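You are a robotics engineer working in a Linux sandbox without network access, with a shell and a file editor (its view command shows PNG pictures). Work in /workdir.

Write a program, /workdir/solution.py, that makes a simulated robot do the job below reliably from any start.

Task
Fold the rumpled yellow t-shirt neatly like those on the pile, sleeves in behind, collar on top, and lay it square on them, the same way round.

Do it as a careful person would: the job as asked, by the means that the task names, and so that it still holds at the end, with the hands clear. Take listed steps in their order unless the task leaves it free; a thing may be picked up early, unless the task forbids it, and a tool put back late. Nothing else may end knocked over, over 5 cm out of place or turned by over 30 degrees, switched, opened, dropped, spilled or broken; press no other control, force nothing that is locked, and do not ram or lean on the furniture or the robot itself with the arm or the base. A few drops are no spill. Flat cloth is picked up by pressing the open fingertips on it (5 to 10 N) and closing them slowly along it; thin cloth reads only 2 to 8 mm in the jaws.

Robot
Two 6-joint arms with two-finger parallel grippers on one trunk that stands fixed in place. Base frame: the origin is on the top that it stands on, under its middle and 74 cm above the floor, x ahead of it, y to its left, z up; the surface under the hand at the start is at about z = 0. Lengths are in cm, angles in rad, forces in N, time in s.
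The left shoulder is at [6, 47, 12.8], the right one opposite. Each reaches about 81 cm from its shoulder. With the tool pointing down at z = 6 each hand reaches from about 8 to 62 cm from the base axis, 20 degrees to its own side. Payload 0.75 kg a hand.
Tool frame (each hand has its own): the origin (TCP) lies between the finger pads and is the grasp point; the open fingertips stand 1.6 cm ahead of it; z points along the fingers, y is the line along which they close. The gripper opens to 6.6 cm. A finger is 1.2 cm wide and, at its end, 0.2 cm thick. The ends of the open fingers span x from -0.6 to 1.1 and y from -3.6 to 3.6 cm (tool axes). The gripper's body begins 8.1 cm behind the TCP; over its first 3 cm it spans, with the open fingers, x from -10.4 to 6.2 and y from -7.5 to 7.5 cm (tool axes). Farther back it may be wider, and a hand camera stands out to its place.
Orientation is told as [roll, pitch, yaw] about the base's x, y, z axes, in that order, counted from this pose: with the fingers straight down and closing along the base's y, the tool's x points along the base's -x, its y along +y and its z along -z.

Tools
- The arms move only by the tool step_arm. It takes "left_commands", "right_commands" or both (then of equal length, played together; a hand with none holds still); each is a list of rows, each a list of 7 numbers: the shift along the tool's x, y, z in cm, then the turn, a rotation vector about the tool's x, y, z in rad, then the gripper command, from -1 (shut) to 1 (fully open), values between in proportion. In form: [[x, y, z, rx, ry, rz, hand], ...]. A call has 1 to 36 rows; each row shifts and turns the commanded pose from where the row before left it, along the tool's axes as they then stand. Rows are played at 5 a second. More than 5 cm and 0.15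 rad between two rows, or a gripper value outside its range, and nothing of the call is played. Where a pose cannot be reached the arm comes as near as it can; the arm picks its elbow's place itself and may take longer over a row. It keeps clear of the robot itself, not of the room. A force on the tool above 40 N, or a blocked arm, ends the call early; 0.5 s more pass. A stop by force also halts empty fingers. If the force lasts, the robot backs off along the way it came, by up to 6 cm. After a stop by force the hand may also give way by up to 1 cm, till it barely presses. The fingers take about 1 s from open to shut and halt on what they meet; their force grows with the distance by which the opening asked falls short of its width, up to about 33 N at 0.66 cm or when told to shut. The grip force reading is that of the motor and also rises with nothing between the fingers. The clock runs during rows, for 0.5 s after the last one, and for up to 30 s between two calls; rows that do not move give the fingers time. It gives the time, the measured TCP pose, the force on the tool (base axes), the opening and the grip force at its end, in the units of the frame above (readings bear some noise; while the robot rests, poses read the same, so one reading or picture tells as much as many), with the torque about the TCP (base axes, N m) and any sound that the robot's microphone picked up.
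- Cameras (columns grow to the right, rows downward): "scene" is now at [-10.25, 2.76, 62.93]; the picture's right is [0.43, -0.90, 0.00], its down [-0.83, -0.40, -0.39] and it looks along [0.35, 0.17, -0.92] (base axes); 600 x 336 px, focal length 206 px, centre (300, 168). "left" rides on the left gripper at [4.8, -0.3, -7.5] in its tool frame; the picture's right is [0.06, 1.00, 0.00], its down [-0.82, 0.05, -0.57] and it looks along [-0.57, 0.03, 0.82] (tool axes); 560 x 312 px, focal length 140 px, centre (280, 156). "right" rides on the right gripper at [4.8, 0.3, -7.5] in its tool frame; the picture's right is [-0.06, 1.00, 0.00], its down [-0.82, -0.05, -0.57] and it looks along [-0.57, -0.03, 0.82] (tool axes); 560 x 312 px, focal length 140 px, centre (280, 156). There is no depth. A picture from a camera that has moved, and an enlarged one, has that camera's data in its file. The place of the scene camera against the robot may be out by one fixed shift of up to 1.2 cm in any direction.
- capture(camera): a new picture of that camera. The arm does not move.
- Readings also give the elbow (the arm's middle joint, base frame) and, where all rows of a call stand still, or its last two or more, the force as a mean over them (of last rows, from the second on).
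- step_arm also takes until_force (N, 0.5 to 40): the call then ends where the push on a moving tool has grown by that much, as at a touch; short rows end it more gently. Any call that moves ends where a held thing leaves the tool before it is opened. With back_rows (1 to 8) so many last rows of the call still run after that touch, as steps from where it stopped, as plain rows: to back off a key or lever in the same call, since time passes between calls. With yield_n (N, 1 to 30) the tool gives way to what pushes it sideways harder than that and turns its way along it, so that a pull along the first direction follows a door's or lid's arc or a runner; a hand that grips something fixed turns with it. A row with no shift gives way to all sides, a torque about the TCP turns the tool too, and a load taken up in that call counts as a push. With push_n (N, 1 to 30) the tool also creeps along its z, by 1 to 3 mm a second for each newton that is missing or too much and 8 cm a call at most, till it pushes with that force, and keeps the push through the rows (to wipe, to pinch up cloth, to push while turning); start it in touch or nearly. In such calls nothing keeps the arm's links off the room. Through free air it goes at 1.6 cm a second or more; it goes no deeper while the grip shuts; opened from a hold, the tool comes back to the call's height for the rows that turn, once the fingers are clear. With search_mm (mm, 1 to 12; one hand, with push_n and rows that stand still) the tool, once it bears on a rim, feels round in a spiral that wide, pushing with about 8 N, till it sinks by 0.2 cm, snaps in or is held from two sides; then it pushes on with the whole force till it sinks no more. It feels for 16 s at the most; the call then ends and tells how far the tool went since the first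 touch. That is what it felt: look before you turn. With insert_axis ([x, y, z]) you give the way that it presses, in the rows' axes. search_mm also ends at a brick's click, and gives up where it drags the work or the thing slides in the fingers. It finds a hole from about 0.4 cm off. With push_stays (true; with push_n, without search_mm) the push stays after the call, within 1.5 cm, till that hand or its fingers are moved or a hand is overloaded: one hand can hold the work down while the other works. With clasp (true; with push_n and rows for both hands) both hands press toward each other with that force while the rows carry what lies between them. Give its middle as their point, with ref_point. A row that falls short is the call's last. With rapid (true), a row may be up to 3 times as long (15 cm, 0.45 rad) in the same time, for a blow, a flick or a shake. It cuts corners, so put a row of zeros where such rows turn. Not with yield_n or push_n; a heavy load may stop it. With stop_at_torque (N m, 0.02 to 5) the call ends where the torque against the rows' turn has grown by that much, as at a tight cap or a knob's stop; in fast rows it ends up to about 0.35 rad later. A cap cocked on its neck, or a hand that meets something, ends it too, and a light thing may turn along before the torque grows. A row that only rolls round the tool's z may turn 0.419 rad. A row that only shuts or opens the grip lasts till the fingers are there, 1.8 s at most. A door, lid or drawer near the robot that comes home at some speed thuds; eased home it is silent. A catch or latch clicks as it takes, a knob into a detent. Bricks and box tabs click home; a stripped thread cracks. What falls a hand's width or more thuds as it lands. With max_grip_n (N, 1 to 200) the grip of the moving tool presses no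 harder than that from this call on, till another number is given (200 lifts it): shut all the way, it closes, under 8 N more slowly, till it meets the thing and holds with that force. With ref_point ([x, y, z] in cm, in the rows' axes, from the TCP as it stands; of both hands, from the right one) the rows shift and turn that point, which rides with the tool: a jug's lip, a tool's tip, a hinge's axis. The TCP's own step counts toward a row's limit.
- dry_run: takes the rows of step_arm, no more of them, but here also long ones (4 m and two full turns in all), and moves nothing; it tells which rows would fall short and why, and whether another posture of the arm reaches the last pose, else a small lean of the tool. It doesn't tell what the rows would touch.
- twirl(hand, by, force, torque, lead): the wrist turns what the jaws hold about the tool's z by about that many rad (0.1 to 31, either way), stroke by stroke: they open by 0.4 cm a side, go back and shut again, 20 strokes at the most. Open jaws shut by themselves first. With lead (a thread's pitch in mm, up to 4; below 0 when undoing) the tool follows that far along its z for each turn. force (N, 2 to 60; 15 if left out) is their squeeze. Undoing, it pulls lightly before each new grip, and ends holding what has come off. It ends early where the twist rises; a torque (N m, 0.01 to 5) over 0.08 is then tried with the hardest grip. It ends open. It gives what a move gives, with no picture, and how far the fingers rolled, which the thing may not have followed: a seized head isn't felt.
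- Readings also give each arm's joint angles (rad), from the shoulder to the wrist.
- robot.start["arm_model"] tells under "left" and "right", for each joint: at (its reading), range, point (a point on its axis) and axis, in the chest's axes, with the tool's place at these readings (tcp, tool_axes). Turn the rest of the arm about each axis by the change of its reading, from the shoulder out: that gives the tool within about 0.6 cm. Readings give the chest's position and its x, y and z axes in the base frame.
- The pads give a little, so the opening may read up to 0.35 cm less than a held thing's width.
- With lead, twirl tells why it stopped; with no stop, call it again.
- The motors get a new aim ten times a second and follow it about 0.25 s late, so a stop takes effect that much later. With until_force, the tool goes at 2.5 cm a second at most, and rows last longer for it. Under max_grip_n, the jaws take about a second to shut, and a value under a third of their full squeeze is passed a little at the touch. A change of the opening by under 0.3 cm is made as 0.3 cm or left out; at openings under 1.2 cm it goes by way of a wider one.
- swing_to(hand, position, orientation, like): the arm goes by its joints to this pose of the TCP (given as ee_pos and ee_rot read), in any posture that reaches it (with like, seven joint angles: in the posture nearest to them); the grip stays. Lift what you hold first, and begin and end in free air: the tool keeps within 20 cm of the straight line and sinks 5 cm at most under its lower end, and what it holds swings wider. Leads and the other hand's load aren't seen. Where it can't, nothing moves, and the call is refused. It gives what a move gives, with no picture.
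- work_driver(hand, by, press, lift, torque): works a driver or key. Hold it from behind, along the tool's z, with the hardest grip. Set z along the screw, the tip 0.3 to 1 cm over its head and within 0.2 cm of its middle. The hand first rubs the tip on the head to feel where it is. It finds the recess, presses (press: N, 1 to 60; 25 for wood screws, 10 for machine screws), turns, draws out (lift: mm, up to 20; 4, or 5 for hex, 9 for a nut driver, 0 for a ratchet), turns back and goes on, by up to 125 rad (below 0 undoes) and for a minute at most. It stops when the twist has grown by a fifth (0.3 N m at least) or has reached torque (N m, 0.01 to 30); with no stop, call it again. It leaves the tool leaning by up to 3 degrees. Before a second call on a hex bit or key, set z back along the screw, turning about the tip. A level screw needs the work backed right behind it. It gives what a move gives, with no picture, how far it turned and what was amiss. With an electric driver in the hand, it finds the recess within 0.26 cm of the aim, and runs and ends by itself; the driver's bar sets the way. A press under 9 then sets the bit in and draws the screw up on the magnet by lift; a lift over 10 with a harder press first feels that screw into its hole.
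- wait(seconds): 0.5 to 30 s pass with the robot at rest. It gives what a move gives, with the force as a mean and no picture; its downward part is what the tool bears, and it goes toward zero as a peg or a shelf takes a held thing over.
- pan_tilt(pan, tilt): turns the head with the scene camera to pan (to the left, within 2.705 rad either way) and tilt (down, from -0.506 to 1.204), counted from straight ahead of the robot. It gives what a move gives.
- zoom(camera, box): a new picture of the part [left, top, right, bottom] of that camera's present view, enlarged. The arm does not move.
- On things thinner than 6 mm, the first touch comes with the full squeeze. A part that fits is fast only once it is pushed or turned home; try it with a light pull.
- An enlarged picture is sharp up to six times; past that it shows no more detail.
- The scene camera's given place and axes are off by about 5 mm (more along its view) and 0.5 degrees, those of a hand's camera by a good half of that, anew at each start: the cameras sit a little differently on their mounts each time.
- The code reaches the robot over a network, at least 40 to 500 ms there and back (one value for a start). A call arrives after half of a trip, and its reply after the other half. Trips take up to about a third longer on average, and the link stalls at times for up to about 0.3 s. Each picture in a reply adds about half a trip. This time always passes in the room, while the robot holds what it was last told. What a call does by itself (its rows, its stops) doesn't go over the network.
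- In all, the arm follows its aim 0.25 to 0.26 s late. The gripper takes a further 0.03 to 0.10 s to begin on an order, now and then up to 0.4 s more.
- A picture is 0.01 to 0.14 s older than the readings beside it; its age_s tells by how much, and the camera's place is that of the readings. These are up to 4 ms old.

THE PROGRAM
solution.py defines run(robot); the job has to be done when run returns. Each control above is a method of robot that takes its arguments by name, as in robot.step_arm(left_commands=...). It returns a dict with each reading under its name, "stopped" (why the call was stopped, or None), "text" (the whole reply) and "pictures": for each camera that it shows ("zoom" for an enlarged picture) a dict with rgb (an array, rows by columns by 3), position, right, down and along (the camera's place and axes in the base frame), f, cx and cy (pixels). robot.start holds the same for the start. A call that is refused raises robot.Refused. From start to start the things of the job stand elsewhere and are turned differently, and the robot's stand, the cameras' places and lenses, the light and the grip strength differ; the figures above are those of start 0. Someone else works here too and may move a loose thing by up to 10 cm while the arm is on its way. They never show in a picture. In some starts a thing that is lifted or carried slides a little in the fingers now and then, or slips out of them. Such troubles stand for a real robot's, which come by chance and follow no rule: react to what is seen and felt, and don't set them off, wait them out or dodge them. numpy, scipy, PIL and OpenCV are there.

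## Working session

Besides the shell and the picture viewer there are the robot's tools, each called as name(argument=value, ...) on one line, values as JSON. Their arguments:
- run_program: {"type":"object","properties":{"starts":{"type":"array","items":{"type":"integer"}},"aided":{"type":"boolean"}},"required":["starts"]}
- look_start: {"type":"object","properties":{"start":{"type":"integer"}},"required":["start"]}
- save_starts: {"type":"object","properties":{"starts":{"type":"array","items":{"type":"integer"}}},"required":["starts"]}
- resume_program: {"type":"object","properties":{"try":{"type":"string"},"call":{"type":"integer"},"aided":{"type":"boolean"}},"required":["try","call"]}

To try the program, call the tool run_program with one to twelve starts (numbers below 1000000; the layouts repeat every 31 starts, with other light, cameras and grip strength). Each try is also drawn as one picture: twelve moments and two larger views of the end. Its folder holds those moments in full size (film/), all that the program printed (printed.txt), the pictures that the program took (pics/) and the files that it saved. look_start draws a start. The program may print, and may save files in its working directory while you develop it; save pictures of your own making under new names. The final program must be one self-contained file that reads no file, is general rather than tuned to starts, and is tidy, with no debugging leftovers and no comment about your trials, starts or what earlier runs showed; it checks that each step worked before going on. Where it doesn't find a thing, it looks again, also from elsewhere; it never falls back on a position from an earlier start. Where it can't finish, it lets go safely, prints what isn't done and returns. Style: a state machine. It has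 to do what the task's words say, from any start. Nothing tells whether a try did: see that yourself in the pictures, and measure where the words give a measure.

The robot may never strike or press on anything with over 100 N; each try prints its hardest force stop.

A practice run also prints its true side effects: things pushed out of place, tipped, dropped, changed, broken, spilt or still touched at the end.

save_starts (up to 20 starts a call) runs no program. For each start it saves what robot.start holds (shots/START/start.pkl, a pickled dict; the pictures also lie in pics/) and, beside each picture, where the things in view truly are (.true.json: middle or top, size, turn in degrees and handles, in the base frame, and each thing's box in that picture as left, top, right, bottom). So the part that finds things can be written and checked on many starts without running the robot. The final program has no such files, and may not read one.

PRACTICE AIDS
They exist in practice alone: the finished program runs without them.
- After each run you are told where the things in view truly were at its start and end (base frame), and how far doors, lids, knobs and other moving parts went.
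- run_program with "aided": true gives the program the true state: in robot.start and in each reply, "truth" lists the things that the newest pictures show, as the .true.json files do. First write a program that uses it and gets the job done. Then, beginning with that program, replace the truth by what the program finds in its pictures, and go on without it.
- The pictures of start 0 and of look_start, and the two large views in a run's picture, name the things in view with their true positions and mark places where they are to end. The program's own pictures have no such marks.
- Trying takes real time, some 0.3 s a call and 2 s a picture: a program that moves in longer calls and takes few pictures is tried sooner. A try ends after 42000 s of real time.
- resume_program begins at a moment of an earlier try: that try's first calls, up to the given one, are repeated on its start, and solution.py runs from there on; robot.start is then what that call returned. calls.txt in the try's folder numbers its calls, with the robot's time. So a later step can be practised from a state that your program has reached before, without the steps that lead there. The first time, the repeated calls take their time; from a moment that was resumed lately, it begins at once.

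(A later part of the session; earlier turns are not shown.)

```bash
cd /workdir && cat src/c_vision.py src/e_room.py
```

```text
# ---------------------------------------------------------------- pictures

class View:
    """One picture with its camera, put right by a shift and a small turn of the camera."""

    def __init__(self, picture, correction=np.zeros(6)):
        self.rgb = np.asarray(picture["rgb"])
        self.position = np.asarray(picture["position"], float) + correction[:3]
        self.axes = np.array([picture[key] for key in ("right", "down", "along")], float).T @ turn(correction[3:])
        self.f = float(picture["f"])
        self.centre = np.array([picture["cx"], picture["cy"]], float)

    def pixel(self, points):
        local = (np.asarray(points, float) - self.position) @ self.axes
        return self.centre + self.f * local[..., :2] / np.maximum(local[..., 2:], 1e-3)

    def ray(self, pixels):
        return unit(at_height((np.asarray(pixels, float) - self.centre) / self.f, 1.0) @ self.axes.T)

    def on_plane(self, pixels, point, normal):
        rays = self.ray(pixels)
        return self.position + rays * (((point - self.position) @ normal) / (rays @ normal))[..., None]

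    def sample(self, image, points):
        """The values of an image of this view at a 2-D array of points in the room."""
        where = np.clip(self.pixel(points) - 0.5, -1e4, 1e4).astype(np.float32)
        return cv2.remap(image, where[..., 0], where[..., 1], cv2.INTER_LINEAR)

    def covered_by(self, corners):
        """The pixels inside the convex hull of some points in the room."""
        mask = np.zeros(self.rgb.shape[:2], np.uint8)
        if ((corners - self.position) @ self.axes[:, 2]).min() > 1:
            cv2.fillConvexPoly(mask, cv2.convexHull(np.round(self.pixel(corners) - 0.5).astype(np.int32)), 1)
        return mask > 0


class Grid:
    """A raster over a rectangle of a plane; rows run along the first coordinate."""

    def __init__(self, low, high, per_cm):
        self.low, self.per_cm = np.asarray(low, float), per_cm
        self.shape = tuple(np.ceil((np.asarray(high) - self.low) * per_cm).astype(int))

    def points(self, cells=None):
        if cells is None:
            cells = np.stack(np.indices(self.shape), -1)
        return self.low + cells / self.per_cm

    def cells(self, points):
        return (np.asarray(points, float)[..., :2] - self.low) * self.per_cm

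    def filled(self, polygon):
        mask = np.zeros(self.shape, np.uint8)
        cv2.fillPoly(mask, [np.round(16 * self.cells(polygon)[:, ::-1]).astype(np.int32)], 1, shift=4)
        return mask > 0


class Region:
    """A patch of a plane, with its outline and the signed distance from it (negative inside)."""

    def __init__(self, grid, mask):
        self.grid, self.mask = grid, mask
        inside = mask.astype(np.uint8)
        outer = cv2.distanceTransform(1 - inside, cv2.DIST_L2, cv2.DIST_MASK_PRECISE)
        inner = cv2.distanceTransform(inside, cv2.DIST_L2, cv2.DIST_MASK_PRECISE)
        self.field = cv2.GaussianBlur(np.where(mask, 0.5 - inner, outer - 0.5) / grid.per_cm, (0, 0), 0.8)
        contour = max(cv2.findContours(inside, cv2.RETR_EXTERNAL, cv2.CHAIN_APPROX_NONE)[0], key=len)
        self.outline = resampled(grid.points(contour[:, 0, ::-1]), 0.25)
        self.area = mask.sum() / grid.per_cm ** 2
        self.centre = grid.points(np.argwhere(mask).mean(0))

    def distance(self, points):
        cells = self.grid.cells(points)
        held = np.clip(cells, 0, np.array(self.grid.shape) - 1.001)
        whole = held.astype(int)
        i, j = whole[..., 0], whole[..., 1]
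        a, b = held[..., 0] - i, held[..., 1] - j
        field = self.field
        return ((field[i, j] * (1 - b) + field[i, j + 1] * b) * (1 - a)
                + (field[i + 1, j] * (1 - b) + field[i + 1, j + 1] * b) * a
                + np.abs(cells - held).sum(-1) / self.grid.per_cm)

    def nearest_edge(self, point):
        return self.outline[np.linalg.norm(self.outline - point, axis=1).argmin()]


def resampled(polygon, spacing):
    """Evenly spaced points round a closed polygon."""
    closed = np.vstack([polygon, polygon[:1]])
    along = np.concatenate([[0], np.cumsum(np.linalg.norm(np.diff(closed, axis=0), axis=1))])
    marks = np.linspace(0, along[-1], max(3, round(along[-1] / spacing)), endpoint=False)
    return np.stack([np.interp(marks, along, closed[:, k]) for k in (0, 1)], -1)


def yellow(rgb):
    """The pixels of the cloth's colour, in light and in shade."""
    red, green, blue = cv2.split(cv2.GaussianBlur(rgb.astype(np.float32), (0, 0), 0.8))
    return ((np.minimum(red, 1.25 * green) - blue > 0.27 * red + 5) & (green < 1.13 * red) & (green > 0.48 * red))


def opened(mask, size):
    kernel = cv2.getStructuringElement(cv2.MORPH_ELLIPSE, (size, size))
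    return cv2.morphologyEx(mask.astype(np.uint8), cv2.MORPH_OPEN, kernel) > 0


def widened(mask, size):
    return cv2.dilate(mask.astype(np.uint8), cv2.getStructuringElement(cv2.MORPH_ELLIPSE, (size, size))) > 0


def patches(mask, least=1):
    """The connected parts of a mask with their holes filled, the largest first."""
    contours = cv2.findContours(mask.astype(np.uint8), cv2.RETR_EXTERNAL, cv2.CHAIN_APPROX_NONE)[0]
    return [cv2.drawContours(np.zeros(mask.shape, np.uint8), [contour], -1, 1, cv2.FILLED) > 0
            for contour in sorted(contours, key=cv2.contourArea, reverse=True) if cv2.contourArea(contour) >= least]


# ---------------------------------------------------------------- the camera, the pile and the table

TABLE_GRID = Grid((-30, -70), (75, 70), 2)
CLOTH_HEIGHT = 0.5


def fingertip_pixel(view, backdrop, tip, axes):
    """Where the end of the shut fingers shows against the backdrop, or None."""
    expected = view.pixel(tip)
    along = unit(expected - view.pixel(tip - 4 * axes[:, 2]))
    per_cm = view.f / np.linalg.norm(tip - view.position)
    pixels = np.stack(np.indices(view.rgb.shape[:2])[::-1], -1) + 0.5
    before = backdrop.sample(backdrop.rgb, view.position + 50 * view.ray(pixels))
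    ratio = ((cv2.GaussianBlur(view.rgb, (0, 0), 1.5) + 8.0) / (before + 8.0)).min(-1)
    ratio = np.clip(200 * ratio, 0, 200).astype(np.uint8)
    near = np.linalg.norm(pixels - expected, axis=-1) < 5 * per_cm
    if near.sum() < 100:
        return None
    limit = cv2.threshold(ratio[near], 0, 1, cv2.THRESH_OTSU)[0]
    fingers = patches(opened(near & (ratio <= limit), 5), per_cm ** 2)
    if not fingers:
        return None
    found = pixels[fingers[0]]
    reach = found @ along
    end = found[reach > reach.max() - 0.35 * per_cm].mean(0)
    end += along * (reach.max() - end @ along)
    return end if np.linalg.norm(end - expected) < 4 * per_cm else None


def camera_correction(sightings):
    """The shift and turn of the scene camera that best explain (picture, point, pixel) sightings."""
    def residuals(correction):
        misses = []
        for picture, point, pixel in sightings:
            view = View(picture, correction)
            misses.append((view.pixel(point) - pixel) * np.linalg.norm(point - view.position) / view.f / 0.35)
        return np.concatenate(misses)

    spread = np.array([1.0, 1.0, 1.0, 0.012, 0.012, 0.012])
    best = least_squares(lambda x: np.concatenate([residuals(x * spread), x]), np.zeros(6),
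                         loss="soft_l1", f_scale=1.5).x * spread
    return best, float(np.median(np.linalg.norm(residuals(best).reshape(-1, 2), axis=1)) * 0.35)


class Pile:
    """The stack of folded shirts; its frame lies in the middle of the top one."""

    HALF_SIZE = np.array([9.2, 11.2])
    PRINT = np.array([0.0, -4.8])
    HEIGHT = 6.2

    def __init__(self, frame):
        self.frame = frame

    def corners(self, margin=0.0, height=HEIGHT):
        ring = self.frame.world(np.array([(1, 1), (-1, 1), (-1, -1), (1, -1)]) * (self.HALF_SIZE + margin))
        return np.vstack([at_height(ring, height), at_height(ring, 0.0)])

    def distance(self, points):
        return box_distance(self.frame.local(points), self.HALF_SIZE + 0.5)

    def shift_from(self, other):
        return float(np.linalg.norm(self.corners() - other.corners(), axis=1).max())


def top_of_pile(view):
    """The yellow patches at the pile's height that bear a print: (cloth, print) pairs of regions."""
    grid = Grid(TABLE_GRID.low, (75, 70), 5)
    cloth = view.sample(255 * yellow(view.rgb).astype(np.uint8), at_height(grid.points(), Pile.HEIGHT)) > 127
    colours = view.sample(view.rgb, at_height(grid.points(), Pile.HEIGHT))
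    found = []
    for patch in patches(cloth, 200 * grid.per_cm ** 2):
        marks = opened(patch & ~cloth & (colours.max(-1) > 0.4 * np.median(colours[patch & cloth][:, 0])), 7)
        marks = patches(widened(marks, 9), 35 * grid.per_cm ** 2)
        if marks:
            found.append((Region(grid, patch), Region(grid, marks[0])))
    return sorted(found, key=lambda pair: -pair[1].area)


def fit_pile(view, cloth, mark):
    """Fits the top shirt's edges that face away from the camera, with the print off its middle."""
    along = np.linspace(-0.7, 0.7, 12)[:, None]
    outwards = np.repeat([(1, 0), (-1, 0), (0, -1), (0, 1)], len(along), axis=0)
    rim = (outwards + np.tile(along, (4, 1)) * outwards[:, ::-1]) * (Pile.HALF_SIZE - (0.3, 0.4))

    def residuals(values):
        frame = Frame(values[:2], values[2] / 10)
        gaps = cloth.distance(frame.world(rim))
        hides_side = ((rim - frame.local(view.position)) * outwards).sum(-1) > 2
        gaps = np.where(hides_side, gaps, np.maximum(gaps, 0) + 0.1 * np.minimum(gaps, 0))
        return np.concatenate([gaps, np.tile(frame.local(mark.centre) - Pile.PRINT, 12)])

    starts = [np.array([*Frame(mark.centre, angle).world(-Pile.PRINT), 10 * angle])
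              for angle in np.radians(np.arange(0, 360, 6))]
    start = min(starts, key=lambda values: np.minimum(np.abs(residuals(values)), 3).sum())
    best = least_squares(residuals, start, loss="cauchy", f_scale=0.6, diff_step=1e-3)
    return Pile(Frame(best.x[:2], wrapped(best.x[2] / 10))), float(np.abs(best.fun).mean())


class Table:
    """How far a point is from the table's edge and from the things that stand on it."""

    def __init__(self, view):
        floor = at_height(TABLE_GRID.points(), 0.0)
        cloth = widened(view.sample(255 * yellow(view.rgb).astype(np.uint8), floor) > 0, 9)
        tone = np.log(cv2.medianBlur(view.sample(view.rgb, floor), 5) + 6.0)
        change = tone - np.median(tone[widened(cloth, 21) & ~cloth], axis=0)
        light = change.mean(-1)
        hue = np.linalg.norm(change - light[..., None], axis=-1)
        bare = patches(opened((np.abs(light + 0.2) < 0.8) & (hue < 0.12 - 0.1 * np.minimum(light, 0)), 5))[0]
        top = TABLE_GRID.filled(cv2.convexHull(TABLE_GRID.points()[bare].astype(np.float32))[:, 0])
        things = opened(top & ~bare & ~cloth, 9)
        things |= np.linalg.norm(floor, axis=-1) < POST_FOOT_RADIUS
        for shoulder in SHOULDER.values():
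            things |= np.linalg.norm(floor[..., :2] - shoulder[:2], axis=-1) < ARM_FOOT_RADIUS
        self.top, self.things = Region(TABLE_GRID, top), Region(TABLE_GRID, things)


class Sight:
    """The shirt as one close-up shows it: its silhouette, where that is its own edge, its print and its ridges."""

    WHOLE_PRINT, STEEP_SHADE = 38.0, 0.15

    def __init__(self, view, silhouette, plain, height):
        self.view, self.silhouette, self.plain = view, silhouette, plain
        per_cm = silhouette.grid.per_cm
        points = silhouette.grid.points()
        colours = view.sample(view.rgb, at_height(points, height))
        lit = colours.max(-1) > 0.4 * np.median(colours[silhouette.mask][:, 0])
        marks = opened((silhouette.field < -0.7) & ~yellow(colours) & lit, 7)
        groups = patches(widened(marks, 15))
        self.print = points[marks & groups[0]] if groups else np.zeros((0, 2))
        self.print_middle = None
        if len(self.print) > self.WHOLE_PRINT * per_cm ** 2:
            self.print_middle = np.array(cv2.minEnclosingCircle(self.print.astype(np.float32))[0])
        bare = ~widened(~yellow(colours), 9) & (silhouette.field < -1.0)
        light = np.log(colours[..., :2].sum(-1) + 10.0)
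        shade = cv2.GaussianBlur(light * bare, (0, 0), 2.6) / (cv2.GaussianBlur(1.0 * bare, (0, 0), 2.6) + 1e-6)
        slopes = np.stack(np.gradient(shade), -1) * per_cm
        steep = bare & (np.linalg.norm(slopes, axis=-1) > self.STEEP_SHADE)
        self.ridges, self.slopes = points[steep], slopes[steep]

    def area_of(self, points, frame, middle, half_size):
        """The area that those of some points of the silhouette's grid cover which lie in a rectangle of a frame."""
        inside = box_distance(frame.local(points) - middle, half_size) < 0
        return float(inside.sum()) / self.silhouette.grid.per_cm ** 2

    def wrinkles(self, trunk):
        """The area of the ridges across a trunk, short of its seams and rounded edges; those along it hang out."""
        left, right = (min(trunk.reach(way, -trunk.length / 2) - 2, 12) for way in (-1, 1))
        return self.area_of(self.ridges[np.abs(self.slopes @ trunk.frame.v) > self.STEEP_SHADE], trunk.frame,
                            ((right - left) / 2, -2 - trunk.length / 2), ((right + left) / 2, trunk.length / 2 - 5))

    def collars(self, reach=10.0):
        """The likely collars whose outline is in plain view."""
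        hidden = self.silhouette.outline[~self.plain]
        return [(error, frame) for error, frame in likely_collars(self.silhouette, reach)
                if (np.linalg.norm(hidden - frame.origin, axis=1) < 6).sum() < 12]

    def collar_above_print(self, reach):
        """The frame of the collar that fits with the place of the print, or None."""
        if self.print_middle is None:
            return None
        for error, collar in likely_collars(self.silhouette, reach):
            if error < 0.36 and np.linalg.norm((collar.local(self.print_middle) + (0, PRINT_DEPTH)) / (4, 2.5)) < 1:
                return collar
        return None

    def neck(self, angle):
        """The frame at the neck of a folded shirt that points about this way, or None."""
        if self.print_middle is None:
            return None
        frame = Frame(self.print_middle, angle)
        outline = frame.local(self.silhouette.outline)
        frame = frame.moved((0, outline[farthest(outline, 1, 1, 0)[0], 1] + 0.3))
        collar = self.collar_above_print(8)
        if collar is not None and np.linalg.norm(collar.origin - frame.origin) < 3.5:
            return frame.moved(frame.local(collar.origin) * (0.6, 1))
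        return frame

    def trunk(self, neck, folded=()):
        return Trunk(self.silhouette.outline, self.plain, neck, folded)


class Eyes:
    """The scene camera and what it has shown of the pile and the table."""

    PAN, TILT = 0.0, 1.2
    PILE_MARGIN = 1.2

    def __init__(self, robot):
        self.robot = robot
        self.correction, self.calibrated = np.zeros(6), False
        self.overview = self.pile = self.table = None

    def turn_head(self, pan=PAN, tilt=TILT):
        self.robot.pan_tilt(pan=pan, tilt=tilt)

    def capture(self):
        self.overview = View(self.robot.capture(camera="scene")["pictures"]["scene"], self.correction)
        return self.overview

    def enlarge(self, points, margin):
        """The raw picture of the part of the view that holds these points."""
        around = np.reshape(points, (-1, 1, 3)) + margin * np.array([(1, 1, 0), (1, -1, 0), (-1, 1, 0), (-1, -1, 0)])
        pixels = self.overview.pixel(around.reshape(-1, 3))
        size = np.array(self.overview.rgb.shape[1::-1])
        low = np.clip(pixels.min(0), 0, size - 20)
        high = np.clip(pixels.max(0), low + 20, size)
        return self.robot.zoom(camera="scene", box=[*low.tolist(), *high.tolist()])["pictures"]["zoom"]

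    def close_up(self, points, margin):
        return View(self.enlarge(points, margin), self.correction)

    def find_pile(self, tolerance=0.8):
        """Looks for the pile in the newest overview, near where it was; keeps the last sighting if it is covered."""
        found = [fit_pile(self.overview, *pair) for pair in top_of_pile(self.overview)]
        found = [(pile, error) for pile, error in found if self.pile is None or pile.shift_from(self.pile) < 18]
        pile, error = min(found, key=lambda entry: entry[1], default=(None, math.inf))
        if error < tolerance:
            self.pile = pile
        return error

    def behind_pile(self, margin):
        """The part of the table that the pile hides."""
        corners = self.overview.on_plane(self.overview.pixel(self.pile.corners(margin)), CLOTH_HEIGHT * UP, UP)
        return Region(TABLE_GRID, TABLE_GRID.filled(cv2.convexHull(corners[:, :2].astype(np.float32))[:, 0]))

    def _cloth(self, view, grid, height):
        mask = yellow(view.rgb) & ~view.covered_by(self.pile.corners(self.PILE_MARGIN))
        mask = view.sample(255 * mask.astype(np.uint8), at_height(grid.points(), height)) > 127
        return patches(opened(mask, 3), 30 * grid.per_cm ** 2)

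    def find_shirt(self, height=CLOTH_HEIGHT):
        """The shirt beside the pile, or None if the newest overview does not show it."""
        rough = self._cloth(self.overview, TABLE_GRID, height)
        if not rough:
            return None
        points = TABLE_GRID.points()[rough[0]]
        view = self.close_up(at_height(points[::7], 0.0), 4)
        grid = Grid(points.min(0) - 8, points.max(0) + 8, 6)
        fine = self._cloth(view, grid, height)
        if not fine:
            return None
        silhouette = Region(grid, fine[0])
        room = np.minimum(self.behind_pile(self.PILE_MARGIN).distance(silhouette.outline),
                          -self.table.top.distance(silhouette.outline))
        return Sight(view, silhouette, room > 0.6, height)
```

```bash
cd /workdir && cat dev/layer.py dev/variants.py dev/build.py dev/puppet.py dev/fake.py; ls runs | tr '\n' ' '
```

```text
# ================================================================ development layer
import json, os, re, sys, time, traceback
np.set_printoptions(precision=1, suppress=True, linewidth=220)


class Spy:
    def __init__(S, r): S.r = r; S.start = r.start; S.Refused = r.Refused; S.n = 0; S.t = r.start.get('time', 0); S.last = None; S.truth = None; S.times = open('times.txt', 'w')
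    def __getattr__(S, k):
        f = getattr(S.r, k)
        def g(**a):
            t = time.time(); o = f(**a); S.n += 1; dt = time.time() - t
            S.times.write('%d %s %d %.1f %.0f\n' % (S.n, k, len(a.get('left_commands') or a.get('right_commands') or ()), o.get('time', S.t) - S.t, dt)); S.times.flush()
            if dt > 330: print('   SLOW', S.n, k, '%.1f s sim %.0f s real' % (o.get('time', S.t) - S.t, dt), flush=True)
            S.t = o.get('time', S.t)
            if k in ('capture', 'zoom') and o.get('truth'):
                S.truth = [t for t in o['truth'] if t.get('name') == 'yellow t-shirt']
                with open('truth.txt', 'a') as fh: fh.write('%d %s\n' % (S.n, json.dumps([t for t in o['truth'] if 't-shirt' in t.get('name', '')])))
            if k in ('step_arm', 'swing_to'):
                S.last = o; extra = [l for l in o.get('text', '').split('\n') if not re.match(r'(time|left_|right_|chest|head|left joints|right joints)', l)]
                if extra: print('   TEXT', S.n, ' / '.join(extra)[:330], flush=True)
            return o
        return g


class Canvas:
    def __init__(S, view, frame, half=32, ppc=7, z=0.4):
        S.f = frame; S.half = half; S.ppc = ppc; t = (np.arange(2 * half * ppc) + .5) / ppc - half
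        S.im = view.sample(view.rgb, at_height(S.f.world(np.stack(np.meshgrid(t, -t), -1)), z))[..., ::-1].copy()
    def px(S, p): l = S.f.local(p); return np.round(np.stack([l[..., 0] + S.half, S.half - l[..., 1]], -1) * S.ppc - .5).astype(np.int32)
    def dot(S, p, col, r=3):
        for q in np.atleast_2d(S.px(np.array(p))): cv2.circle(S.im, tuple(map(int, q)), r, col, -1)


class DevHands(Hands):
    def logged(S, f, poses, thick, *args):
        a = S.arms; j = S.job; S.L = {s: [] for s in poses}; flush = a.flush; t = j.robot.t
        def logged():
            flush()
            for s, (p, _) in poses.items():
                shut = a.opening[s] == 0
                S.L[s].append('z%.1f F%.0f' % (a.place(s)[2], a.reading[s + '_ft_force'][2]) + (' e%s W%.2f' % ((a.place(s) - p)[:2], a.width(s)) if shut else ''))
            if thick and not j.puppet and a.opening[s] == 0: j.save('grip_' + s, j.robot.capture(camera=s)['pictures'][s]['rgb'][:, 100:460, ::-1].copy())
        a.flush = logged
        try: f(poses, *args)
        finally:
            a.flush = flush
            for s, (p, A) in poses.items():
                print('     press %s r=%.0f tilt=%.0f' % (s[0], np.linalg.norm((p - SHOULDER[s])[:2]), np.degrees(np.linalg.norm(lean_of(A)))), '>'.join(S.L[s]), '%.0fs' % (j.robot.t - t), flush=True)
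                j.dots.append((a.place(s), (0, 0, 255)))
    def pinch(S, poses, opening, ridges=1): S.logged(super().pinch, poses, False, opening, ridges)
    def scoop(S, side, point, axes): S.logged(lambda poses: Hands.scoop(S, side, point, axes), {side: (point, axes)}, True)
    def carry(S, leg, speed, rest=0):
        a = S.arms; j = S.job; late = j.last_move in Job.FOLDING[1:]
        if j.V.get('verbose'):
            c = [max(float(pose_costs(s, *leg[s][k], j.eyes.pile, leg[OTHER[s]][k][0] if len(leg) == 2 else None)) for s in leg) for k in range(len(next(iter(leg.values()))))]
            if max(c) > 6: print('     costs', np.round(c))
        super().carry(leg, speed, rest)
        if j.V.get('verbose') == 1: print('     carry', j.clock(), ' | '.join('%s %s lag%s w%.2f q%s' % (s[0], a.place(s), a.lag(s), a.width(s), np.array(a.reading[s + '_joint angles'])[[0, 1, 3, 4, 5, 6]]) for s in leg))
        if late and not j.puppet:
            q = (a.place('left') + a.place('right')) / 2; j.snap('held', at_height(q, q[2] / 2 + 2), max(22, q[2] * .7), SIDES if rest else ())
            j.truth(j.laid_in if j.last_move is State.FOLD_IN_HALF else Frame(q[:2], heading(a.place('left') - a.place('right')) + QUARTER * j.survey.edge_of['left']), q)
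    def lay(S, leg, speed, exact=1):
        super().lay(leg, speed, exact); a = S.arms; j = S.job
        print('     laid', j.clock(), ' | '.join('%s err%s w%.2f' % (s[0], a.place(s) - leg[s][-1][0], a.width(s)) for s in leg), flush=True); j.dots = j.dots[-2:] * (j.last_move is State.FOLD_SECOND_SIDE) + [(a.place(s), (255, 0, 0)) for s in leg]


class Dev(Job):
    def __init__(S, robot, V, puppet=None):
        super().__init__(Spy(robot)); S.V = V; S.hands = DevHands(S.arms); S.hands.job = S; S.t0 = time.time(); S.k = 0; S.dots = []; S.puppet = puppet
        for k, v in V.items():
            for o in (S, S.hands):
                if hasattr(o, k): setattr(o, k, v)
            if k in globals(): globals()[k] = np.array(v) if isinstance(v, list) else v
        find = S.eyes.find_pile
        def logged(*a):
            p = S.eyes.pile; e = find(*a); d = S.eyes.pile.shift_from(p) if p else 0
            if a or d > .5 or e > .3: print('   find_pile err %.2f shift %.1f' % (e, d))
            return e
        S.eyes.find_pile = logged
        for st in State: setattr(S, st.value, S.wrap(st, getattr(S, st.value)))
    def truth(S, F, hands=None):
        L = lambda p: '(%.1f %.1f %.1f)' % (*F.local(p), p[2])
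        for t in S.robot.truth or []: print('       truth', '' if hands is None else 'hands' + L(hands), 'neck', L(t['neck']) if 'neck' in t else '', 'own', ' '.join(map(L, t.get('own_corners', []))), 'top', t.get('top_z'), 'open', t.get('lies_open'), '' if hands is not None else 'corners ' + ' '.join(map(L, t.get('corners', []))), flush=True)
    def clock(S): return '[%d] %.0fs/%.0f' % (S.robot.n, S.robot.t, time.time() - S.t0)
    def wrap(S, st, f):
        def g():
            if st is not State.ASSESS: print(S.clock(), st.name, flush=True)
            try: r = f()
            except (Setback, S.robot.Refused):
                a = S.arms; print('   SETBACK', S.clock(), ' | '.join('%s %s w%.2f q%s' % (s[0], a.place(s), a.width(s), np.array(a.reading[s + '_joint angles'])[[0, 1, 3, 4, 5, 6]]) for s in SIDES), flush=True)
                if not S.puppet: S.snap('setback')
                raise
            if S.puppet: S.puppet.after(st, S)
            return r
        return g
    def save(S, tag, im): S.k += 1; cv2.imwrite(f'd{S.k:02d}_{tag}.png', im)
    def snap(S, tag, pt=None, m=20, hands=()):
        e = S.eyes
        if pt is None: S.save(tag, S.robot.capture(camera='scene')['pictures']['scene']['rgb'][:, 130:470, ::-1].copy())
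        else: S.save(tag, e.enlarge(np.array([pt + m * UP * .7, pt - m * UP * .7]), m * .6)['rgb'][:, 132:468, ::-1].copy())
        for s in hands: S.save(tag + '_' + s, S.robot.capture(camera=s)['pictures'][s]['rgb'][:, 100:460, ::-1].copy())
    def calibrate(S):
        if S.puppet: S.eyes.turn_head(); S.hands.go(Hands.REST, dict.fromkeys(SIDES, 0.0)); S.eyes.calibrated = True; return State.ASSESS
        r = super().calibrate(); print('   cal', [round(float(x), 4) for x in S.eyes.correction]); return r
    def _cheapest(S, options, kind=Plan):
        t = time.process_time()
        try: best = super()._cheapest(options, kind)
        except OutOfReach:
            print('   no plan', [(round(float(o[0]), 1), round(kind(S.eyes.pile, *o[1]).cost, 1)) for o in options]); raise
        S.plan = p = best[0]
        def tell(s, k):
            (q, R), (o, _) = ([p.starts[x], *(l[x][-1] for l in p.legs)][k] for x in (s, OTHER[s] if kind is EdgePlan else s))
            if kind is Plan: return round(math.degrees(yaw_of(R))), round(math.degrees(np.linalg.norm(lean_of(R))))
            D = unit(o - q); return tuple(round(float(x), 1) for x in (R[:, 2] @ D, R[:, 2] @ np.cross(D, UP) * S.survey.edge_of[s], R[2, 2]))
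        print('   plan', [round(float(o[0]), 1) for o in options], round(p.cost, 1), [(x.world((0, -21)).round().tolist(), round(math.degrees(x.angle))) if isinstance(x, Frame) else x for x in best[1:]],
              {s[0]: [tell(s, k) for k in range(len(p.legs) + 1)] for s in p.starts}, '%.1fs' % (time.process_time() - t), flush=True)
        if S.puppet: S.puppet.planned(S, best)
        return best
    def _judge_packet(S):
        r = super()._judge_packet()
        if S.V.get('lenient') and S.trunk is not None and S.trunk.length < 30: return State.LAY_ON_PILE
        return r
    def lay_on_pile(S):
        if S.V.get('shift'):
            d = S.V.pop('shift'); t = S.trunk; F = t.frame; q = at_height(F.world(S._inside_creases(-10, 4.3)['left']), .8)
            R = turn(-math.radians(32) * at_height(F.v, 0.) * -1) @ tool_axes(F.angle + (0 if S.V.get('flip') else math.pi), 0.)
            R = R if R[:2, 2] @ F.u > 0 else turn(-math.radians(64) * at_height(F.v, 0.)) @ R
            R = min((R, R @ turn((0, 0, math.pi))), key=lambda R: float(pose_costs('left', q, R, S.eyes.pile)))
            S.hands.scoop('left', q, R); p = S.arms.aim['left'][0]; e = p + at_height(d[0] * F.u + d[1] * F.v, 0.)
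            S.arms.move({'left': [(p + 1.5 * UP, None), (e + 1.5 * UP, None), (e + .5 * UP, None)]}, 2.0); S.hands.slide_out(['left'])
            return State.ASSESS
        return super().lay_on_pile()
    def _draw_trail(S):
        r = super()._draw_trail()
        if S.puppet: S.puppet.trail(*r)
        return r
    def assess(S):
        S.trunk = None; folded = S.folded; first = S.survey is None; r = super().assess(); s = S.sight; t = S.trunk
        if first: print('   pile', S.eyes.pile.frame.origin, '%.0f' % math.degrees(S.eyes.pile.frame.angle), 'strips', {f'{k[0]}{k[1][0]}': (round(c, 1), F.world((0, -21)).round().tolist(), round(math.degrees(F.angle))) for k, (c, F) in S.survey.strips.items()})
        o = '%s look area %.0f print %.0f' % (S.clock(), s.silhouette.area, len(s.print) / 36)
        if not S.folded: o += ' collar %.2f hems %s' % (likely_collars(s.silhouette)[0][0], [round(h[0], 1) for h in likely_hems(s.silhouette)[:2]])
        if t: o += ' | folded %s len %.1f top %.1f hem(r %.2f s %.2f) ' % (folded, t.length, t.top, t.hem.roughness, t.hem.slope) + ' '.join('side%d(%.1f..%.1f r %.2f b %.1f%s)' % (w, t.reach(w, -5), t.reach(w, -40), e.roughness, e.bulge, '' if e.seen else ' unseen') for w, e in t.sides.items()) + ' print %s wr %.0f' % (t.frame.local(s.print_middle), s.wrinkles(t))
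        print(o, flush=True)
        if t: S.truth(t.frame)
        if t:
            C = Canvas(s.view, t.frame.moved((0, -21)), 26, 9, .8) if t.length > 28 else Canvas(s.view, t.frame.moved((0, -11)), 18, 13, 1.3)
            for u in (-9, 9): C.dot(t.frame.world([(u, v) for v in range(-44, 3, 3)]), (255, 255, 255), 1)
            C.dot(t.frame.origin, (0, 255, 0), 2)
        else: C = Canvas(s.view, Frame(s.silhouette.centre, 0))
        for p, c in S.dots[-4:]: C.dot(p[:2], c)
        S.dots = []; S.save('look_' + r.value, C.im); S.dump(folded); return r
    def dump(S, folded):
        F = S.laid_in; d = dict(correction=S.eyes.correction.tolist(), last_move=S.last_move and S.last_move.name, folded=list(folded), laid_in=F and [*F.origin.tolist(), F.angle], lays=S.lays, shakes=S.shakes)
        with open('states.txt', 'a') as fh: fh.write('%d %r\n' % (S.robot.n, d))
    def load(S, d):
        S.eyes.correction = np.array(d['correction']); S.eyes.calibrated = True; S.last_move = d['last_move'] and State[d['last_move']]; S.folded = tuple(d['folded']); S.lays = d.get('lays', 0); S.shakes = d.get('shakes', 0)
        S.laid_in = d['laid_in'] and Frame(d['laid_in'][:2], d['laid_in'][2])
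        for s in SIDES: S.arms.swing(s, *S.arms.aim[s])
        if 'pile' in d: S.eyes.pile = Pile(Frame(d['pile'][:2], d['pile'][2]))
        return State[d.get('state', 'ASSESS')]
    def check_pile(S):
        r = super().check_pile()
        if not S.puppet:
            e = S.eyes; e.capture(); Pf = e.pile.frame; v = e.close_up(at_height(Pf.origin, 7), 17); C = Canvas(v, Pf, 20, 11, 8); C.dot(resampled(e.pile.corners()[:4, :2], 1.5), (0, 0, 255), 1); S.save('end', C.im)
            S.truth(Pf); print('   END pile', [round(float(x), 2) for x in (*Pf.origin, Pf.angle)], r)
        return r
    def done(S):
        super().done()
        if not S.puppet:
            with contextlib.suppress(Setback, S.robot.Refused):
                s = 'left' if S.eyes.pile.frame.origin[1] > 0 else 'right'; q = at_height(S.eyes.pile.frame.origin, 7); S.hands.go({s: outward(s, q + at_height(17 * unit((SHOULDER[s] - q)[:2]), 12), .7)})
                S.save('side', S.robot.capture(camera=s)['pictures'][s]['rgb'][:, 124:436, ::-1].copy()); S.hands.park()


def run(robot):
    out = sys.stdout; sys.stdout = open('log.txt', 'w'); no = int((re.findall(r'start(\d+)', os.getcwd()) or [0])[-1]); V = {**BASE, **VAR.get(no % 31, {})}; print(VAR.get(no % 31))
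    puppet = Puppet(robot, True, V) if V.get('air') else None; job = Dev(puppet or robot, V, puppet)
    try: job.run(job.load(V['resume']) if V.get('resume') else State.CALIBRATE)
    except Exception: traceback.print_exc(file=sys.stdout); print('CRASH', job.clock())
    print('FINISHED', job.clock(), 'setbacks', job.setbacks); sys.stdout.flush(); sys.stdout = out


BASE = dict(air=0, verbose=1, TIME_LIMIT=125, MOST_SETBACKS=1, refolds=3, lenient=1, layers=5)
VAR = {25: dict(TIME_LIMIT=900, resume=dict(correction=[0.0795,0.4793,0.5153,-0.0002,-0.0028,-0.0043], last_move='FOLD_IN_HALF', folded=[1,-1], laid_in=[48.37,15.42,0.4686]))}
import glob,sys
s=''.join(open(f).read() for f in sorted(glob.glob('/workdir/src/*.py')))
open('/workdir/dev/sol.py','w').write(s)
d=s+''.join(open('/workdir/dev/'+f).read() for f in('layer.py','puppet.py','variants.py'))
open('/workdir/dev/devsol.py','w').write(d)
if 'dev' in sys.argv: open('/workdir/solution.py','w').write(d)
if 'final' in sys.argv: open('/workdir/solution.py','w').write(s)


class Puppet:
    """Paints a make-believe shirt into the pictures and lifts low poses clear of the real one."""
    def __init__(S, r, air, V):
        S.r = r; S.air = air; S.V = V; S.Refused = r.Refused; S.shape = None; S.mark = None; S.cmd = {}; S.shut = {}; S.start = S.fix(dict(r.start)); S.heap = None
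        for s in SIDES: S.sync(s, S.start)
    def up(S, p): return p + UP * 9 * np.clip(1 - p[2] / 25, 0, 1) * S.air
    def down(S, p): return p - UP * 9 * np.clip(1 - (p[2] - 9) / 16, 0, 1) * S.air
    def axes(S, o, s): return Rotation.from_euler('xyz', o[s + '_ee_rot']).as_matrix() @ TOOL_DOWN
    def sync(S, s, o): S.cmd[s] = np.array(o[s + '_ee_pos'], float), S.axes(o, s)
    def fix(S, o):
        for s in SIDES:
            if s + '_ee_pos' in o: o[s + '_ee_pos'] = S.down(np.array(o[s + '_ee_pos'], float)).tolist()
            if S.shut.get(s) and s + '_grip_width' in o: o[s + '_grip_width'] = 1.2
        return o
    def pan_tilt(S, **k): return S.fix(S.r.pan_tilt(**k))
    def wait(S, **k):
        o = S.fix(S.r.wait(**k))
        for s in SIDES: S.sync(s, o)
        return o
    def swing_to(S, **k):
        o = S.fix(S.r.swing_to(**k)); S.cmd[k['hand']] = np.array(k['position']), Rotation.from_euler('xyz', k['orientation']).as_matrix() @ TOOL_DOWN; return o
    def step_arm(S, **k):
        for s in SIDES:
            rows = []
            for r in k.get(s + '_commands', []):
                p, R = S.cmd[s]; q = p + R @ r[:3]; d = R.T @ (S.up(q) - S.up(p)); rows.append([*d.tolist(), *r[3:]]); S.cmd[s] = q, R @ turn(r[3:6]); S.shut[s] = r[6] == -1
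            if rows: k[s + '_commands'] = rows
        return S.fix(S.r.step_arm(**k))
    def paint(S, p):
        p = dict(p); v = View(p); im = v.rgb.copy()
        if S.shape is not None:
            m = widened(yellow(im) & ~v.covered_by(S.pile.corners(1.2)), 9) & ~v.covered_by(S.pile.corners(1.2)); ring = widened(m, 15) & ~m & ~v.covered_by(S.pile.corners(1.2))
            if m.any(): im[widened(m, 9) & ~v.covered_by(S.pile.corners(1.2))] = np.median(im[ring], 0)
            for poly in S.shape: cv2.fillPoly(im, [np.round(16 * (v.pixel(at_height(poly, .5)) - .5)).astype(np.int32)], (220, 170, 50), cv2.LINE_AA, 4)
            off = S.table.top.distance(v.on_plane(np.stack(np.indices(im.shape[:2])[::-1], -1) + .5, .5 * UP, UP)) > 0.2; im[off] = v.rgb[off]
            if S.mark is not None: cv2.fillPoly(im, [v.pixel(at_height(S.mark + 4.4 * direction(np.linspace(0, 6.28, 30)), .5)).astype(np.int32)], (200, 60, 120))
        p['rgb'] = im; return p
    def capture(S, **k): o = S.fix(S.r.capture(**k)); o['pictures'] = {c: S.paint(p) for c, p in o['pictures'].items()}; return o
    def zoom(S, **k): o = S.fix(S.r.zoom(**k)); o['pictures'] = {c: S.paint(p) for c, p in o['pictures'].items()}; return o
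    def planned(S, job, best): S.pile = job.eyes.pile; S.table = job.eyes.table
    def trail(S, side, F): S.first = side; S.mark = None; S.shape = [F.world([(-1, 0), (1, 0), (7, -25), (5, -41), (0, -45), (-7, -30)])]
    def after(S, st, job):
        G = job.laid_in; O = resampled(OUTLINE, .4)
        if st is State.SHAKE_OUT:
            e = {s: job.plan.legs[-1][s][-1][0][:2] for s in SIDES}; a, b = e[S.first], e[OTHER[S.first]]; back = unit(job.plan.legs[-1][S.first][0][0][:2] - a)
            g = 1 if np.cross(at_height(b - a, 0), at_height(back, 0))[2] > 0 else -1; c, h = np.array([-23. * g, -12]), np.array([13.5 * g, -41.5])
            F = Frame((0, 0), heading(b - a) - heading(Frame((0, 0), 0).world(h - c))); F = Frame((a + b) / 2 - F.world((c + h) / 2), F.angle); W = F.world(O); d = (W - a) @ back
            S.shape = [W - np.minimum(d, 0)[:, None] * back, W - (np.maximum(d, 0) + 2 * np.minimum(d, 0))[:, None] * back]; S.mark = F.world((0, -12)) if g > 0 else None; S.flip = g < 0
        elif st in (State.LAY_BY_SHOULDERS, State.LAY_BY_HEM):
            if st is State.LAY_BY_SHOULDERS and (S.flip or S.V.get('hem')): O[:, 1] = np.minimum(O[:, 1], -4)
            S.shape = [G.world(O)]; S.mark = G.world((0, -14.6))
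        elif st in (State.FOLD_FIRST_SIDE, State.FOLD_SECOND_SIDE):
            for w in job.folded: O[:, 0] = w * np.minimum(w * O[:, 0], 9.0 + O[:, 1] / 33)
            S.shape = [G.world(O)]; S.mark = G.world((0, -14.6))
        elif st is State.FOLD_IN_HALF:
            O[:, 0] = np.clip(O[:, 0], -9.2, 9.2); O[:, 1] = np.maximum(O[:, 1], -21.5); G = G.moved((0, -HALF_FOLD_TRAVEL)); S.shape = [G.world(O)]; S.mark = G.world((0, -14.6))
        elif st in (State.LAY_ON_PILE,): S.shape = []; S.mark = None
# kinematic stand-in robot for smoke tests: replays given pictures
import sys,pickle,numpy as np,cv2,json,glob; sys.path.insert(0,'/workdir/dev')
from sol import *
def scene(s):
    f=glob.glob(f'/workdir/runs/006_start{s}/D.pkl')
    if f: return pickle.load(open(f[0],'rb'))['scene']
    f=sorted(glob.glob(sorted(glob.glob(f'/workdir/runs/01[2-9]_start{s}'))[-1]+'/pics/*_scene.png')); f=[x for x in f if int(x.split('/')[-1][:3])>=9][0]
    d=json.load(open(f[:-4]+'.json')); d['rgb']=cv2.imread(f)[...,::-1].copy(); return d
class Fake:
    class Refused(Exception): pass
    def __init__(S,s):
        S.start=pickle.load(open((glob.glob(f'/workdir/shots/{s}/start.pkl')+['/workdir/shots/25/start.pkl'])[0],'rb')); S.P=scene(s); S.R={k:v for k,v in S.start.items() if k not in('pictures','text')}; S.t=0
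    def out(S,**k): return {**S.R,'time':S.t,'stopped':None,'text':'time',**k}
    def pan_tilt(S,pan,tilt): return S.out()
    def wait(S,seconds): return S.out()
    def swing_to(S,hand,position,orientation,like=None): S.R[hand+'_ee_pos']=position; S.R[hand+'_ee_rot']=orientation; return S.out()
    def capture(S,camera): return S.out(pictures={camera:dict(S.P)})
    def zoom(S,camera,box):
        p=dict(S.P); k=min(600/(box[2]-box[0]),336/(box[3]-box[1])); c=np.array([box[0]+box[2],box[1]+box[3]])/2; t=np.array([300,168])-k*c
        p['rgb']=cv2.warpAffine(p['rgb'],np.array([[k,0,t[0]],[0,k,t[1]]]),(600,336)); p['f']*=k; p['cx']=p['cx']*k+t[0]; p['cy']=p['cy']*k+t[1]
        return S.out(pictures={'zoom':p})
    def step_arm(S,**k):
        for s in SIDES:
            rows=k.get(s+'_commands')
            if not rows: continue
            assert len(rows)<=36
            p=np.array(S.R[s+'_ee_pos'],float); R=Rotation.from_euler('xyz',S.R[s+'_ee_rot']).as_matrix()@TOOL_DOWN
            for r in rows:
                assert np.linalg.norm(r[:3])<=5 and np.linalg.norm(r[3:6])<=.15 and -1<=r[6]<=1,r
                p=p+R@r[:3]; R=R@turn(r[3:6]); sp=arm_posture(s,p+R@FINGERTIP,R)[0]; assert sp<59.8,(s,p,sp)
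            S.R[s+'_ee_pos']=p.tolist(); S.R[s+'_ee_rot']=Rotation.from_matrix(R@TOOL_DOWN).as_euler('xyz').tolist(); S.R[s+'_grip_width']=max(.3,(rows[-1][6]+1)*3.3); n=len(rows)
        S.t+=n*.2+.7; return S.out()
if __name__=='__main__':
    import devsol as D,os,time
    for s in sys.argv[1].split(','):
        os.makedirs(f'/workdir/runs/fake_start{s}',exist_ok=True); os.chdir(f'/workdir/runs/fake_start{s}'); os.system('rm -f d*.png')
        V={**D.BASE,'verbose':0,**eval(sys.argv[2] if len(sys.argv)>2 else '{}')}; p=D.Puppet(Fake(int(s)),False,V); j=D.Dev(p,V,p); print('=====',s); j.run()
003_start0 004_start12 005_start12 005_start13 005_start14 005_start16 006_start0 006_start1 006_start10 006_start13 006_start18 006_start19 006_start2 006_start23 006_start25 006_start28 006_start30 006_start5 007_start12 007_start13 007_start14 007_start16 007_start17 007_start19 007_start2 007_start25 007_start30 007_start43 007_start44 007_start5 008_start12 009_start16 010_start0 010_start11 010_start14 010_start15 010_start2 010_start21 010_start24 010_start25 010_start28 010_start4 010_start5 010_start9 011_start12 011_start14 011_start15 011_start2 011_start21 011_start24 011_start25 011_start28 011_start30 011_start4 011_start5 011_start9 012_start0 012_start1 012_start10 012_start11 012_start16 012_start17 012_start18 012_start3 012_start30 013_start1 013_start14 013_start16 013_start18 013_start24 013_start25 013_start28 013_start3 013_start30 013_start4 013_start5 013_start9 014_start25 015_start12 015_start13 015_start14 015_start15 015_start19 015_start21 015_start24 015_start25 015_start30 015_start4 015_start5 015_start9 016_start19 016_start21 016_start25 016_start26 016_start27 016_start28 016_start29 016_start30 016_start5 016_start7 016_start8 016_start9 017_start12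 017_start13 017_start14 017_start2 017_start21 017_start24 017_start25 017_start27 017_start29 017_start5 017_start8 017_start9 018_start25 019_start25 020_start25 021_start25 022_start25 023_start25 024_start25 025_start25 fake_start0 fake_start1 fake_start10 fake_start11 fake_start12 fake_start13 fake_start14 fake_start15 fake_start16 fake_start17 fake_start18 fake_start19 fake_start2 fake_start21 fake_start23 fake_start24 fake_start25 fake_start26 fake_start27 fake_start28 fake_start29 fake_start3 fake_start30 fake_start4 fake_start5 fake_start7 fake_start8 fake_start9 
```

```bash
cd /workdir && cat dev/layouts.py | head -50; cat dev/piles.py; grep -A12 "FOLD_SECOND_SIDE" runs/017_start9/log.txt | cut -c1-330 | head -30
```

```text
import json,numpy as np,cv2,sys
sys.path.insert(0,'/workdir/dev')
from lib import *
def layout(s):
    T={}
    for c in ('scene','left','right'):
        for th in json.load(open(f'/workdir/shots/{s}/pics/000_{c}.true.json'))['things']: T[th['name']+str(round(th['centre'][2]))]=th
    p=[t for t in T.values() if t['name'].startswith('folded')]
    pile=(p[0]['centre'][:2],p[0]['yaw']) if p else ([2.0,21.5],75.)
    far={1:35,3:40,10:40,18:35,23:40}.get(s)
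    box=None
    if far is None:
        b=[t for t in T.values() if t['name'].startswith('lunch')]; w=[t for t in T.values() if t['name'].startswith('water')]
        box=np.array(b[0]['centre'][:2]) if b else np.array(w[0]['centre'][:2])+[0,142] if w else np.array([53,52.])
        far=round(box[0])+12
    return pile,far,box
def clearance(s,P):
    (pc,yaw),far,box=layout(s)
    def rect(c,a,h):
        d=P-np.array(c); l=np.stack([d@[np.cos(a),np.sin(a)],d@[-np.sin(a),np.cos(a)]],-1); q=np.abs(l)-h
        return np.linalg.norm(np.maximum(q,0),axis=-1)+np.minimum(q.max(-1),0)
    d=np.minimum(rect(pc,np.radians(yaw),[9.7,11.7]),np.linalg.norm(P,axis=-1)-5)
    for y in(47,-47): d=np.minimum(d,np.minimum(np.linalg.norm(P-[6,y],axis=-1)-10.5,rect([-5,y],0,[8,7])))
    if box is not None: d=np.minimum(d,rect(box,np.radians(-78),[10.5,7]))
    return d,np.minimum(far-P[...,0],P[...,0]-(far-70))
if __name__=='__main__':
    body=np.array([(u,v) for u in(-15.3,15.3) for v in np.linspace(0,38,9)]+[(u,v) for u in np.linspace(-10,10,5) for v in (0,22,43)])
    slv=np.array([(k*u,v) for k in(-1,1) for u,v in((24.5,33),(18.8,24.5),(19,36.5),(21.6,28.8))])
    X,Y,A=np.meshgrid(np.arange(0,50,1.5),np.arange(-40,40,1.5),np.radians(np.arange(-180,180,6)),indexing='ij'); X,Y,A=X.ravel(),Y.ravel(),A.ravel()
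    V=np.stack([np.cos(A),np.sin(A)],-1);U=np.stack([np.sin(A),-np.cos(A)],-1)
    def W(q): q=np.array(q,float); return np.stack([X,Y],-1)[:,None]+q[None,:,:1]*U[:,None]+(q[None,:,1:]-22)*V[:,None]
    def r(side,q): return np.linalg.norm(W(q)-SH[side][:2],axis=-1)
    far=np.cos(A)>0; k=np.where(far,1,-1)
    lay=np.where(far,np.maximum(r('left',[(-12,39),(-12,0)]).max(1),r('right',[(12,39),(12,0)]).max(1)),np.maximum(r('left',[(12,39),(12,0)]).max(1),r('right',[(-12,39),(-12,0)]).max(1)))
    two=0
    for g in(-1,1):
        a=[(g*23,32),(-g*4,32)];b=[(g*14,1.5),(g*5,1.5)]
        two=np.maximum(two,np.minimum(np.maximum(r('left',a).max(1),r('right',b).max(1)),np.maximum(r('left',b).max(1),r('right',a).max(1))))
    for s in (1,3,10,18,23,19,21,28,29):
        ob,eb=clearance(s,W(body)); lo=np.stack([np.abs(-X*U[:,0]-Y*U[:,1])-15.3,np.abs(-X*V[:,0]-Y*V[:,1])-21.5],-1); ob=np.minimum(ob,(np.linalg.norm(np.maximum(lo,0),axis=1)+np.minimum(lo.max(1),0)-5)[:,None]); os_,es=clearance(s,W(slv))
        c=np.minimum(np.minimum(ob.min(1),eb.min(1)),np.minimum(os_.min(1),es.min(1)+2))
        o=f'{s:2d} '
        for nm,m in(('far',far),('near',~far)):
            for t,rr in(('1h',lay),('2h',np.maximum(lay,two-2))):
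                sc=np.where(m,np.minimum(c,(70-rr)/1.5),-99); i=sc.argmax()
                o+=f'| {nm}{t} {sc[i]:5.1f} ({X[i]:3.0f},{Y[i]:3.0f},{np.degrees(A[i]):4.0f}) '
        print(o)
import sys; sys.path.insert(0,'/workdir/dev')
from layouts import layout
PILES={}
for s in range(31):
    (c,yaw),far,box=layout(s); PILES[s]=(c[0],c[1],(yaw+90+180)%360-180)
[66] 112s/1703 FOLD_SECOND_SIDE
   plan [0.1, 46.3] 0.8 [] {'l': [(28, 0), (23, 36), (28, 12)], 'r': [(28, 10), (23, 12), (28, 12)]} 0.2s
     press l r=45 tilt=0 z3.3 F2>z0.3 F12>z0.3 F10 e[0.  0.1] W0.48 9s
     press r r=48 tilt=10 z2.7 F3>z0.0 F10>z-0.1 F9 e[ 0.3 -0.6] W0.40 9s
     carry [72] 125s/1851 l [52.2  5.2 15.5] lag[ 0.2  0.2 -0.2] w0.40 q[ 0.8  0.5  1.1 -0.2  0.9  1.3] | r [ 17.2 -13.1  12.3] lag[ 0.4  0.1 -0.7] w0.36 q[1.2 0.2 1.7 0.1 1.5 0.8]
     carry [73] 127s/1897 l [45.5 16.9  3.3] lag[-0.1 -0.1 -1. ] w0.40 q[ 0.7  0.5  1.5 -0.2  1.1  1.3] | r [12.5 -3.8  2.8] lag[ 1.  -0.6 -0.6] w0.36 q[1.4 0.5 1.5 0.1 1.3 0.8]
     carry [74] 128s/1927 l [43.5 20.9  1.2] lag[-0.  -0.2 -0.7] w0.40 q[ 0.7  0.4  1.7 -0.2  0.9  1.3] | r [10.   0.   0.8] lag[ 1.2 -0.7 -0.6] w0.36 q[1.4 0.6 1.3 0.1 1.3 0.9]
     laid [74] 128s/1927 l err[ 0.1 -0.1  0.3] w0.40 | r err[ 0.2 -0.1  0. ] w0.36
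[79] 135s/1984 look area 734 print 62 | folded (1, -1) len 42.3 top 1.9 hem(r 0.30 s 0.07) side-1(9.7..8.4 r 0.21 b 0.5) side1(8.4..7.1 r 0.17 b 0.3) print [  0.4 -12.4] wr 0
       truth  neck (-1.3 -0.0 0.2) own (-5.1 -41.9 0.2) (-3.3 -39.6 0.2) (-5.7 -6.1 0.1) (3.1 -7.8 0.9) top 2.9 open 0.5 corners (8.6 -0.5 1.1) (-9.8 -0.8 1.6) (-8.3 -42.6 1.2) (7.2 -40.8 0.4)
[79] 135s/1984 FOLD_ONTO_PILE
   plan [0.0, 0.0, 0.0] 16.0 [] {'l': [(0.5, 0.0, -0.9), (1.0, 0.1, -0.3), (1.0, 0.0, -0.0), (0.7, 0.2, -0.7)], 'r': [(0.4, 0.3, -0.9), (0.8, 0.4, -0.4), (0.8, 0.4, -0.4), (0.7, 0.2, -0.7)]} 0.4s
     press l r=46 tilt=28 z4.3 F4>z1.6 F22>z0.6 F13 e[ 1.  -0.7] W0.38>z0.6 F13 e[ 1.  -0.8] W0.38>z0.6 F12 e[ 1.1 -0.8] W0.38>z0.6 F14 e[ 1.1 -0.8] W0.38>z0.6 F13 e[ 1.1 -0.8] W0.38>z0.6 F12 e[ 1.1 -0.8] W0.38 21s
```

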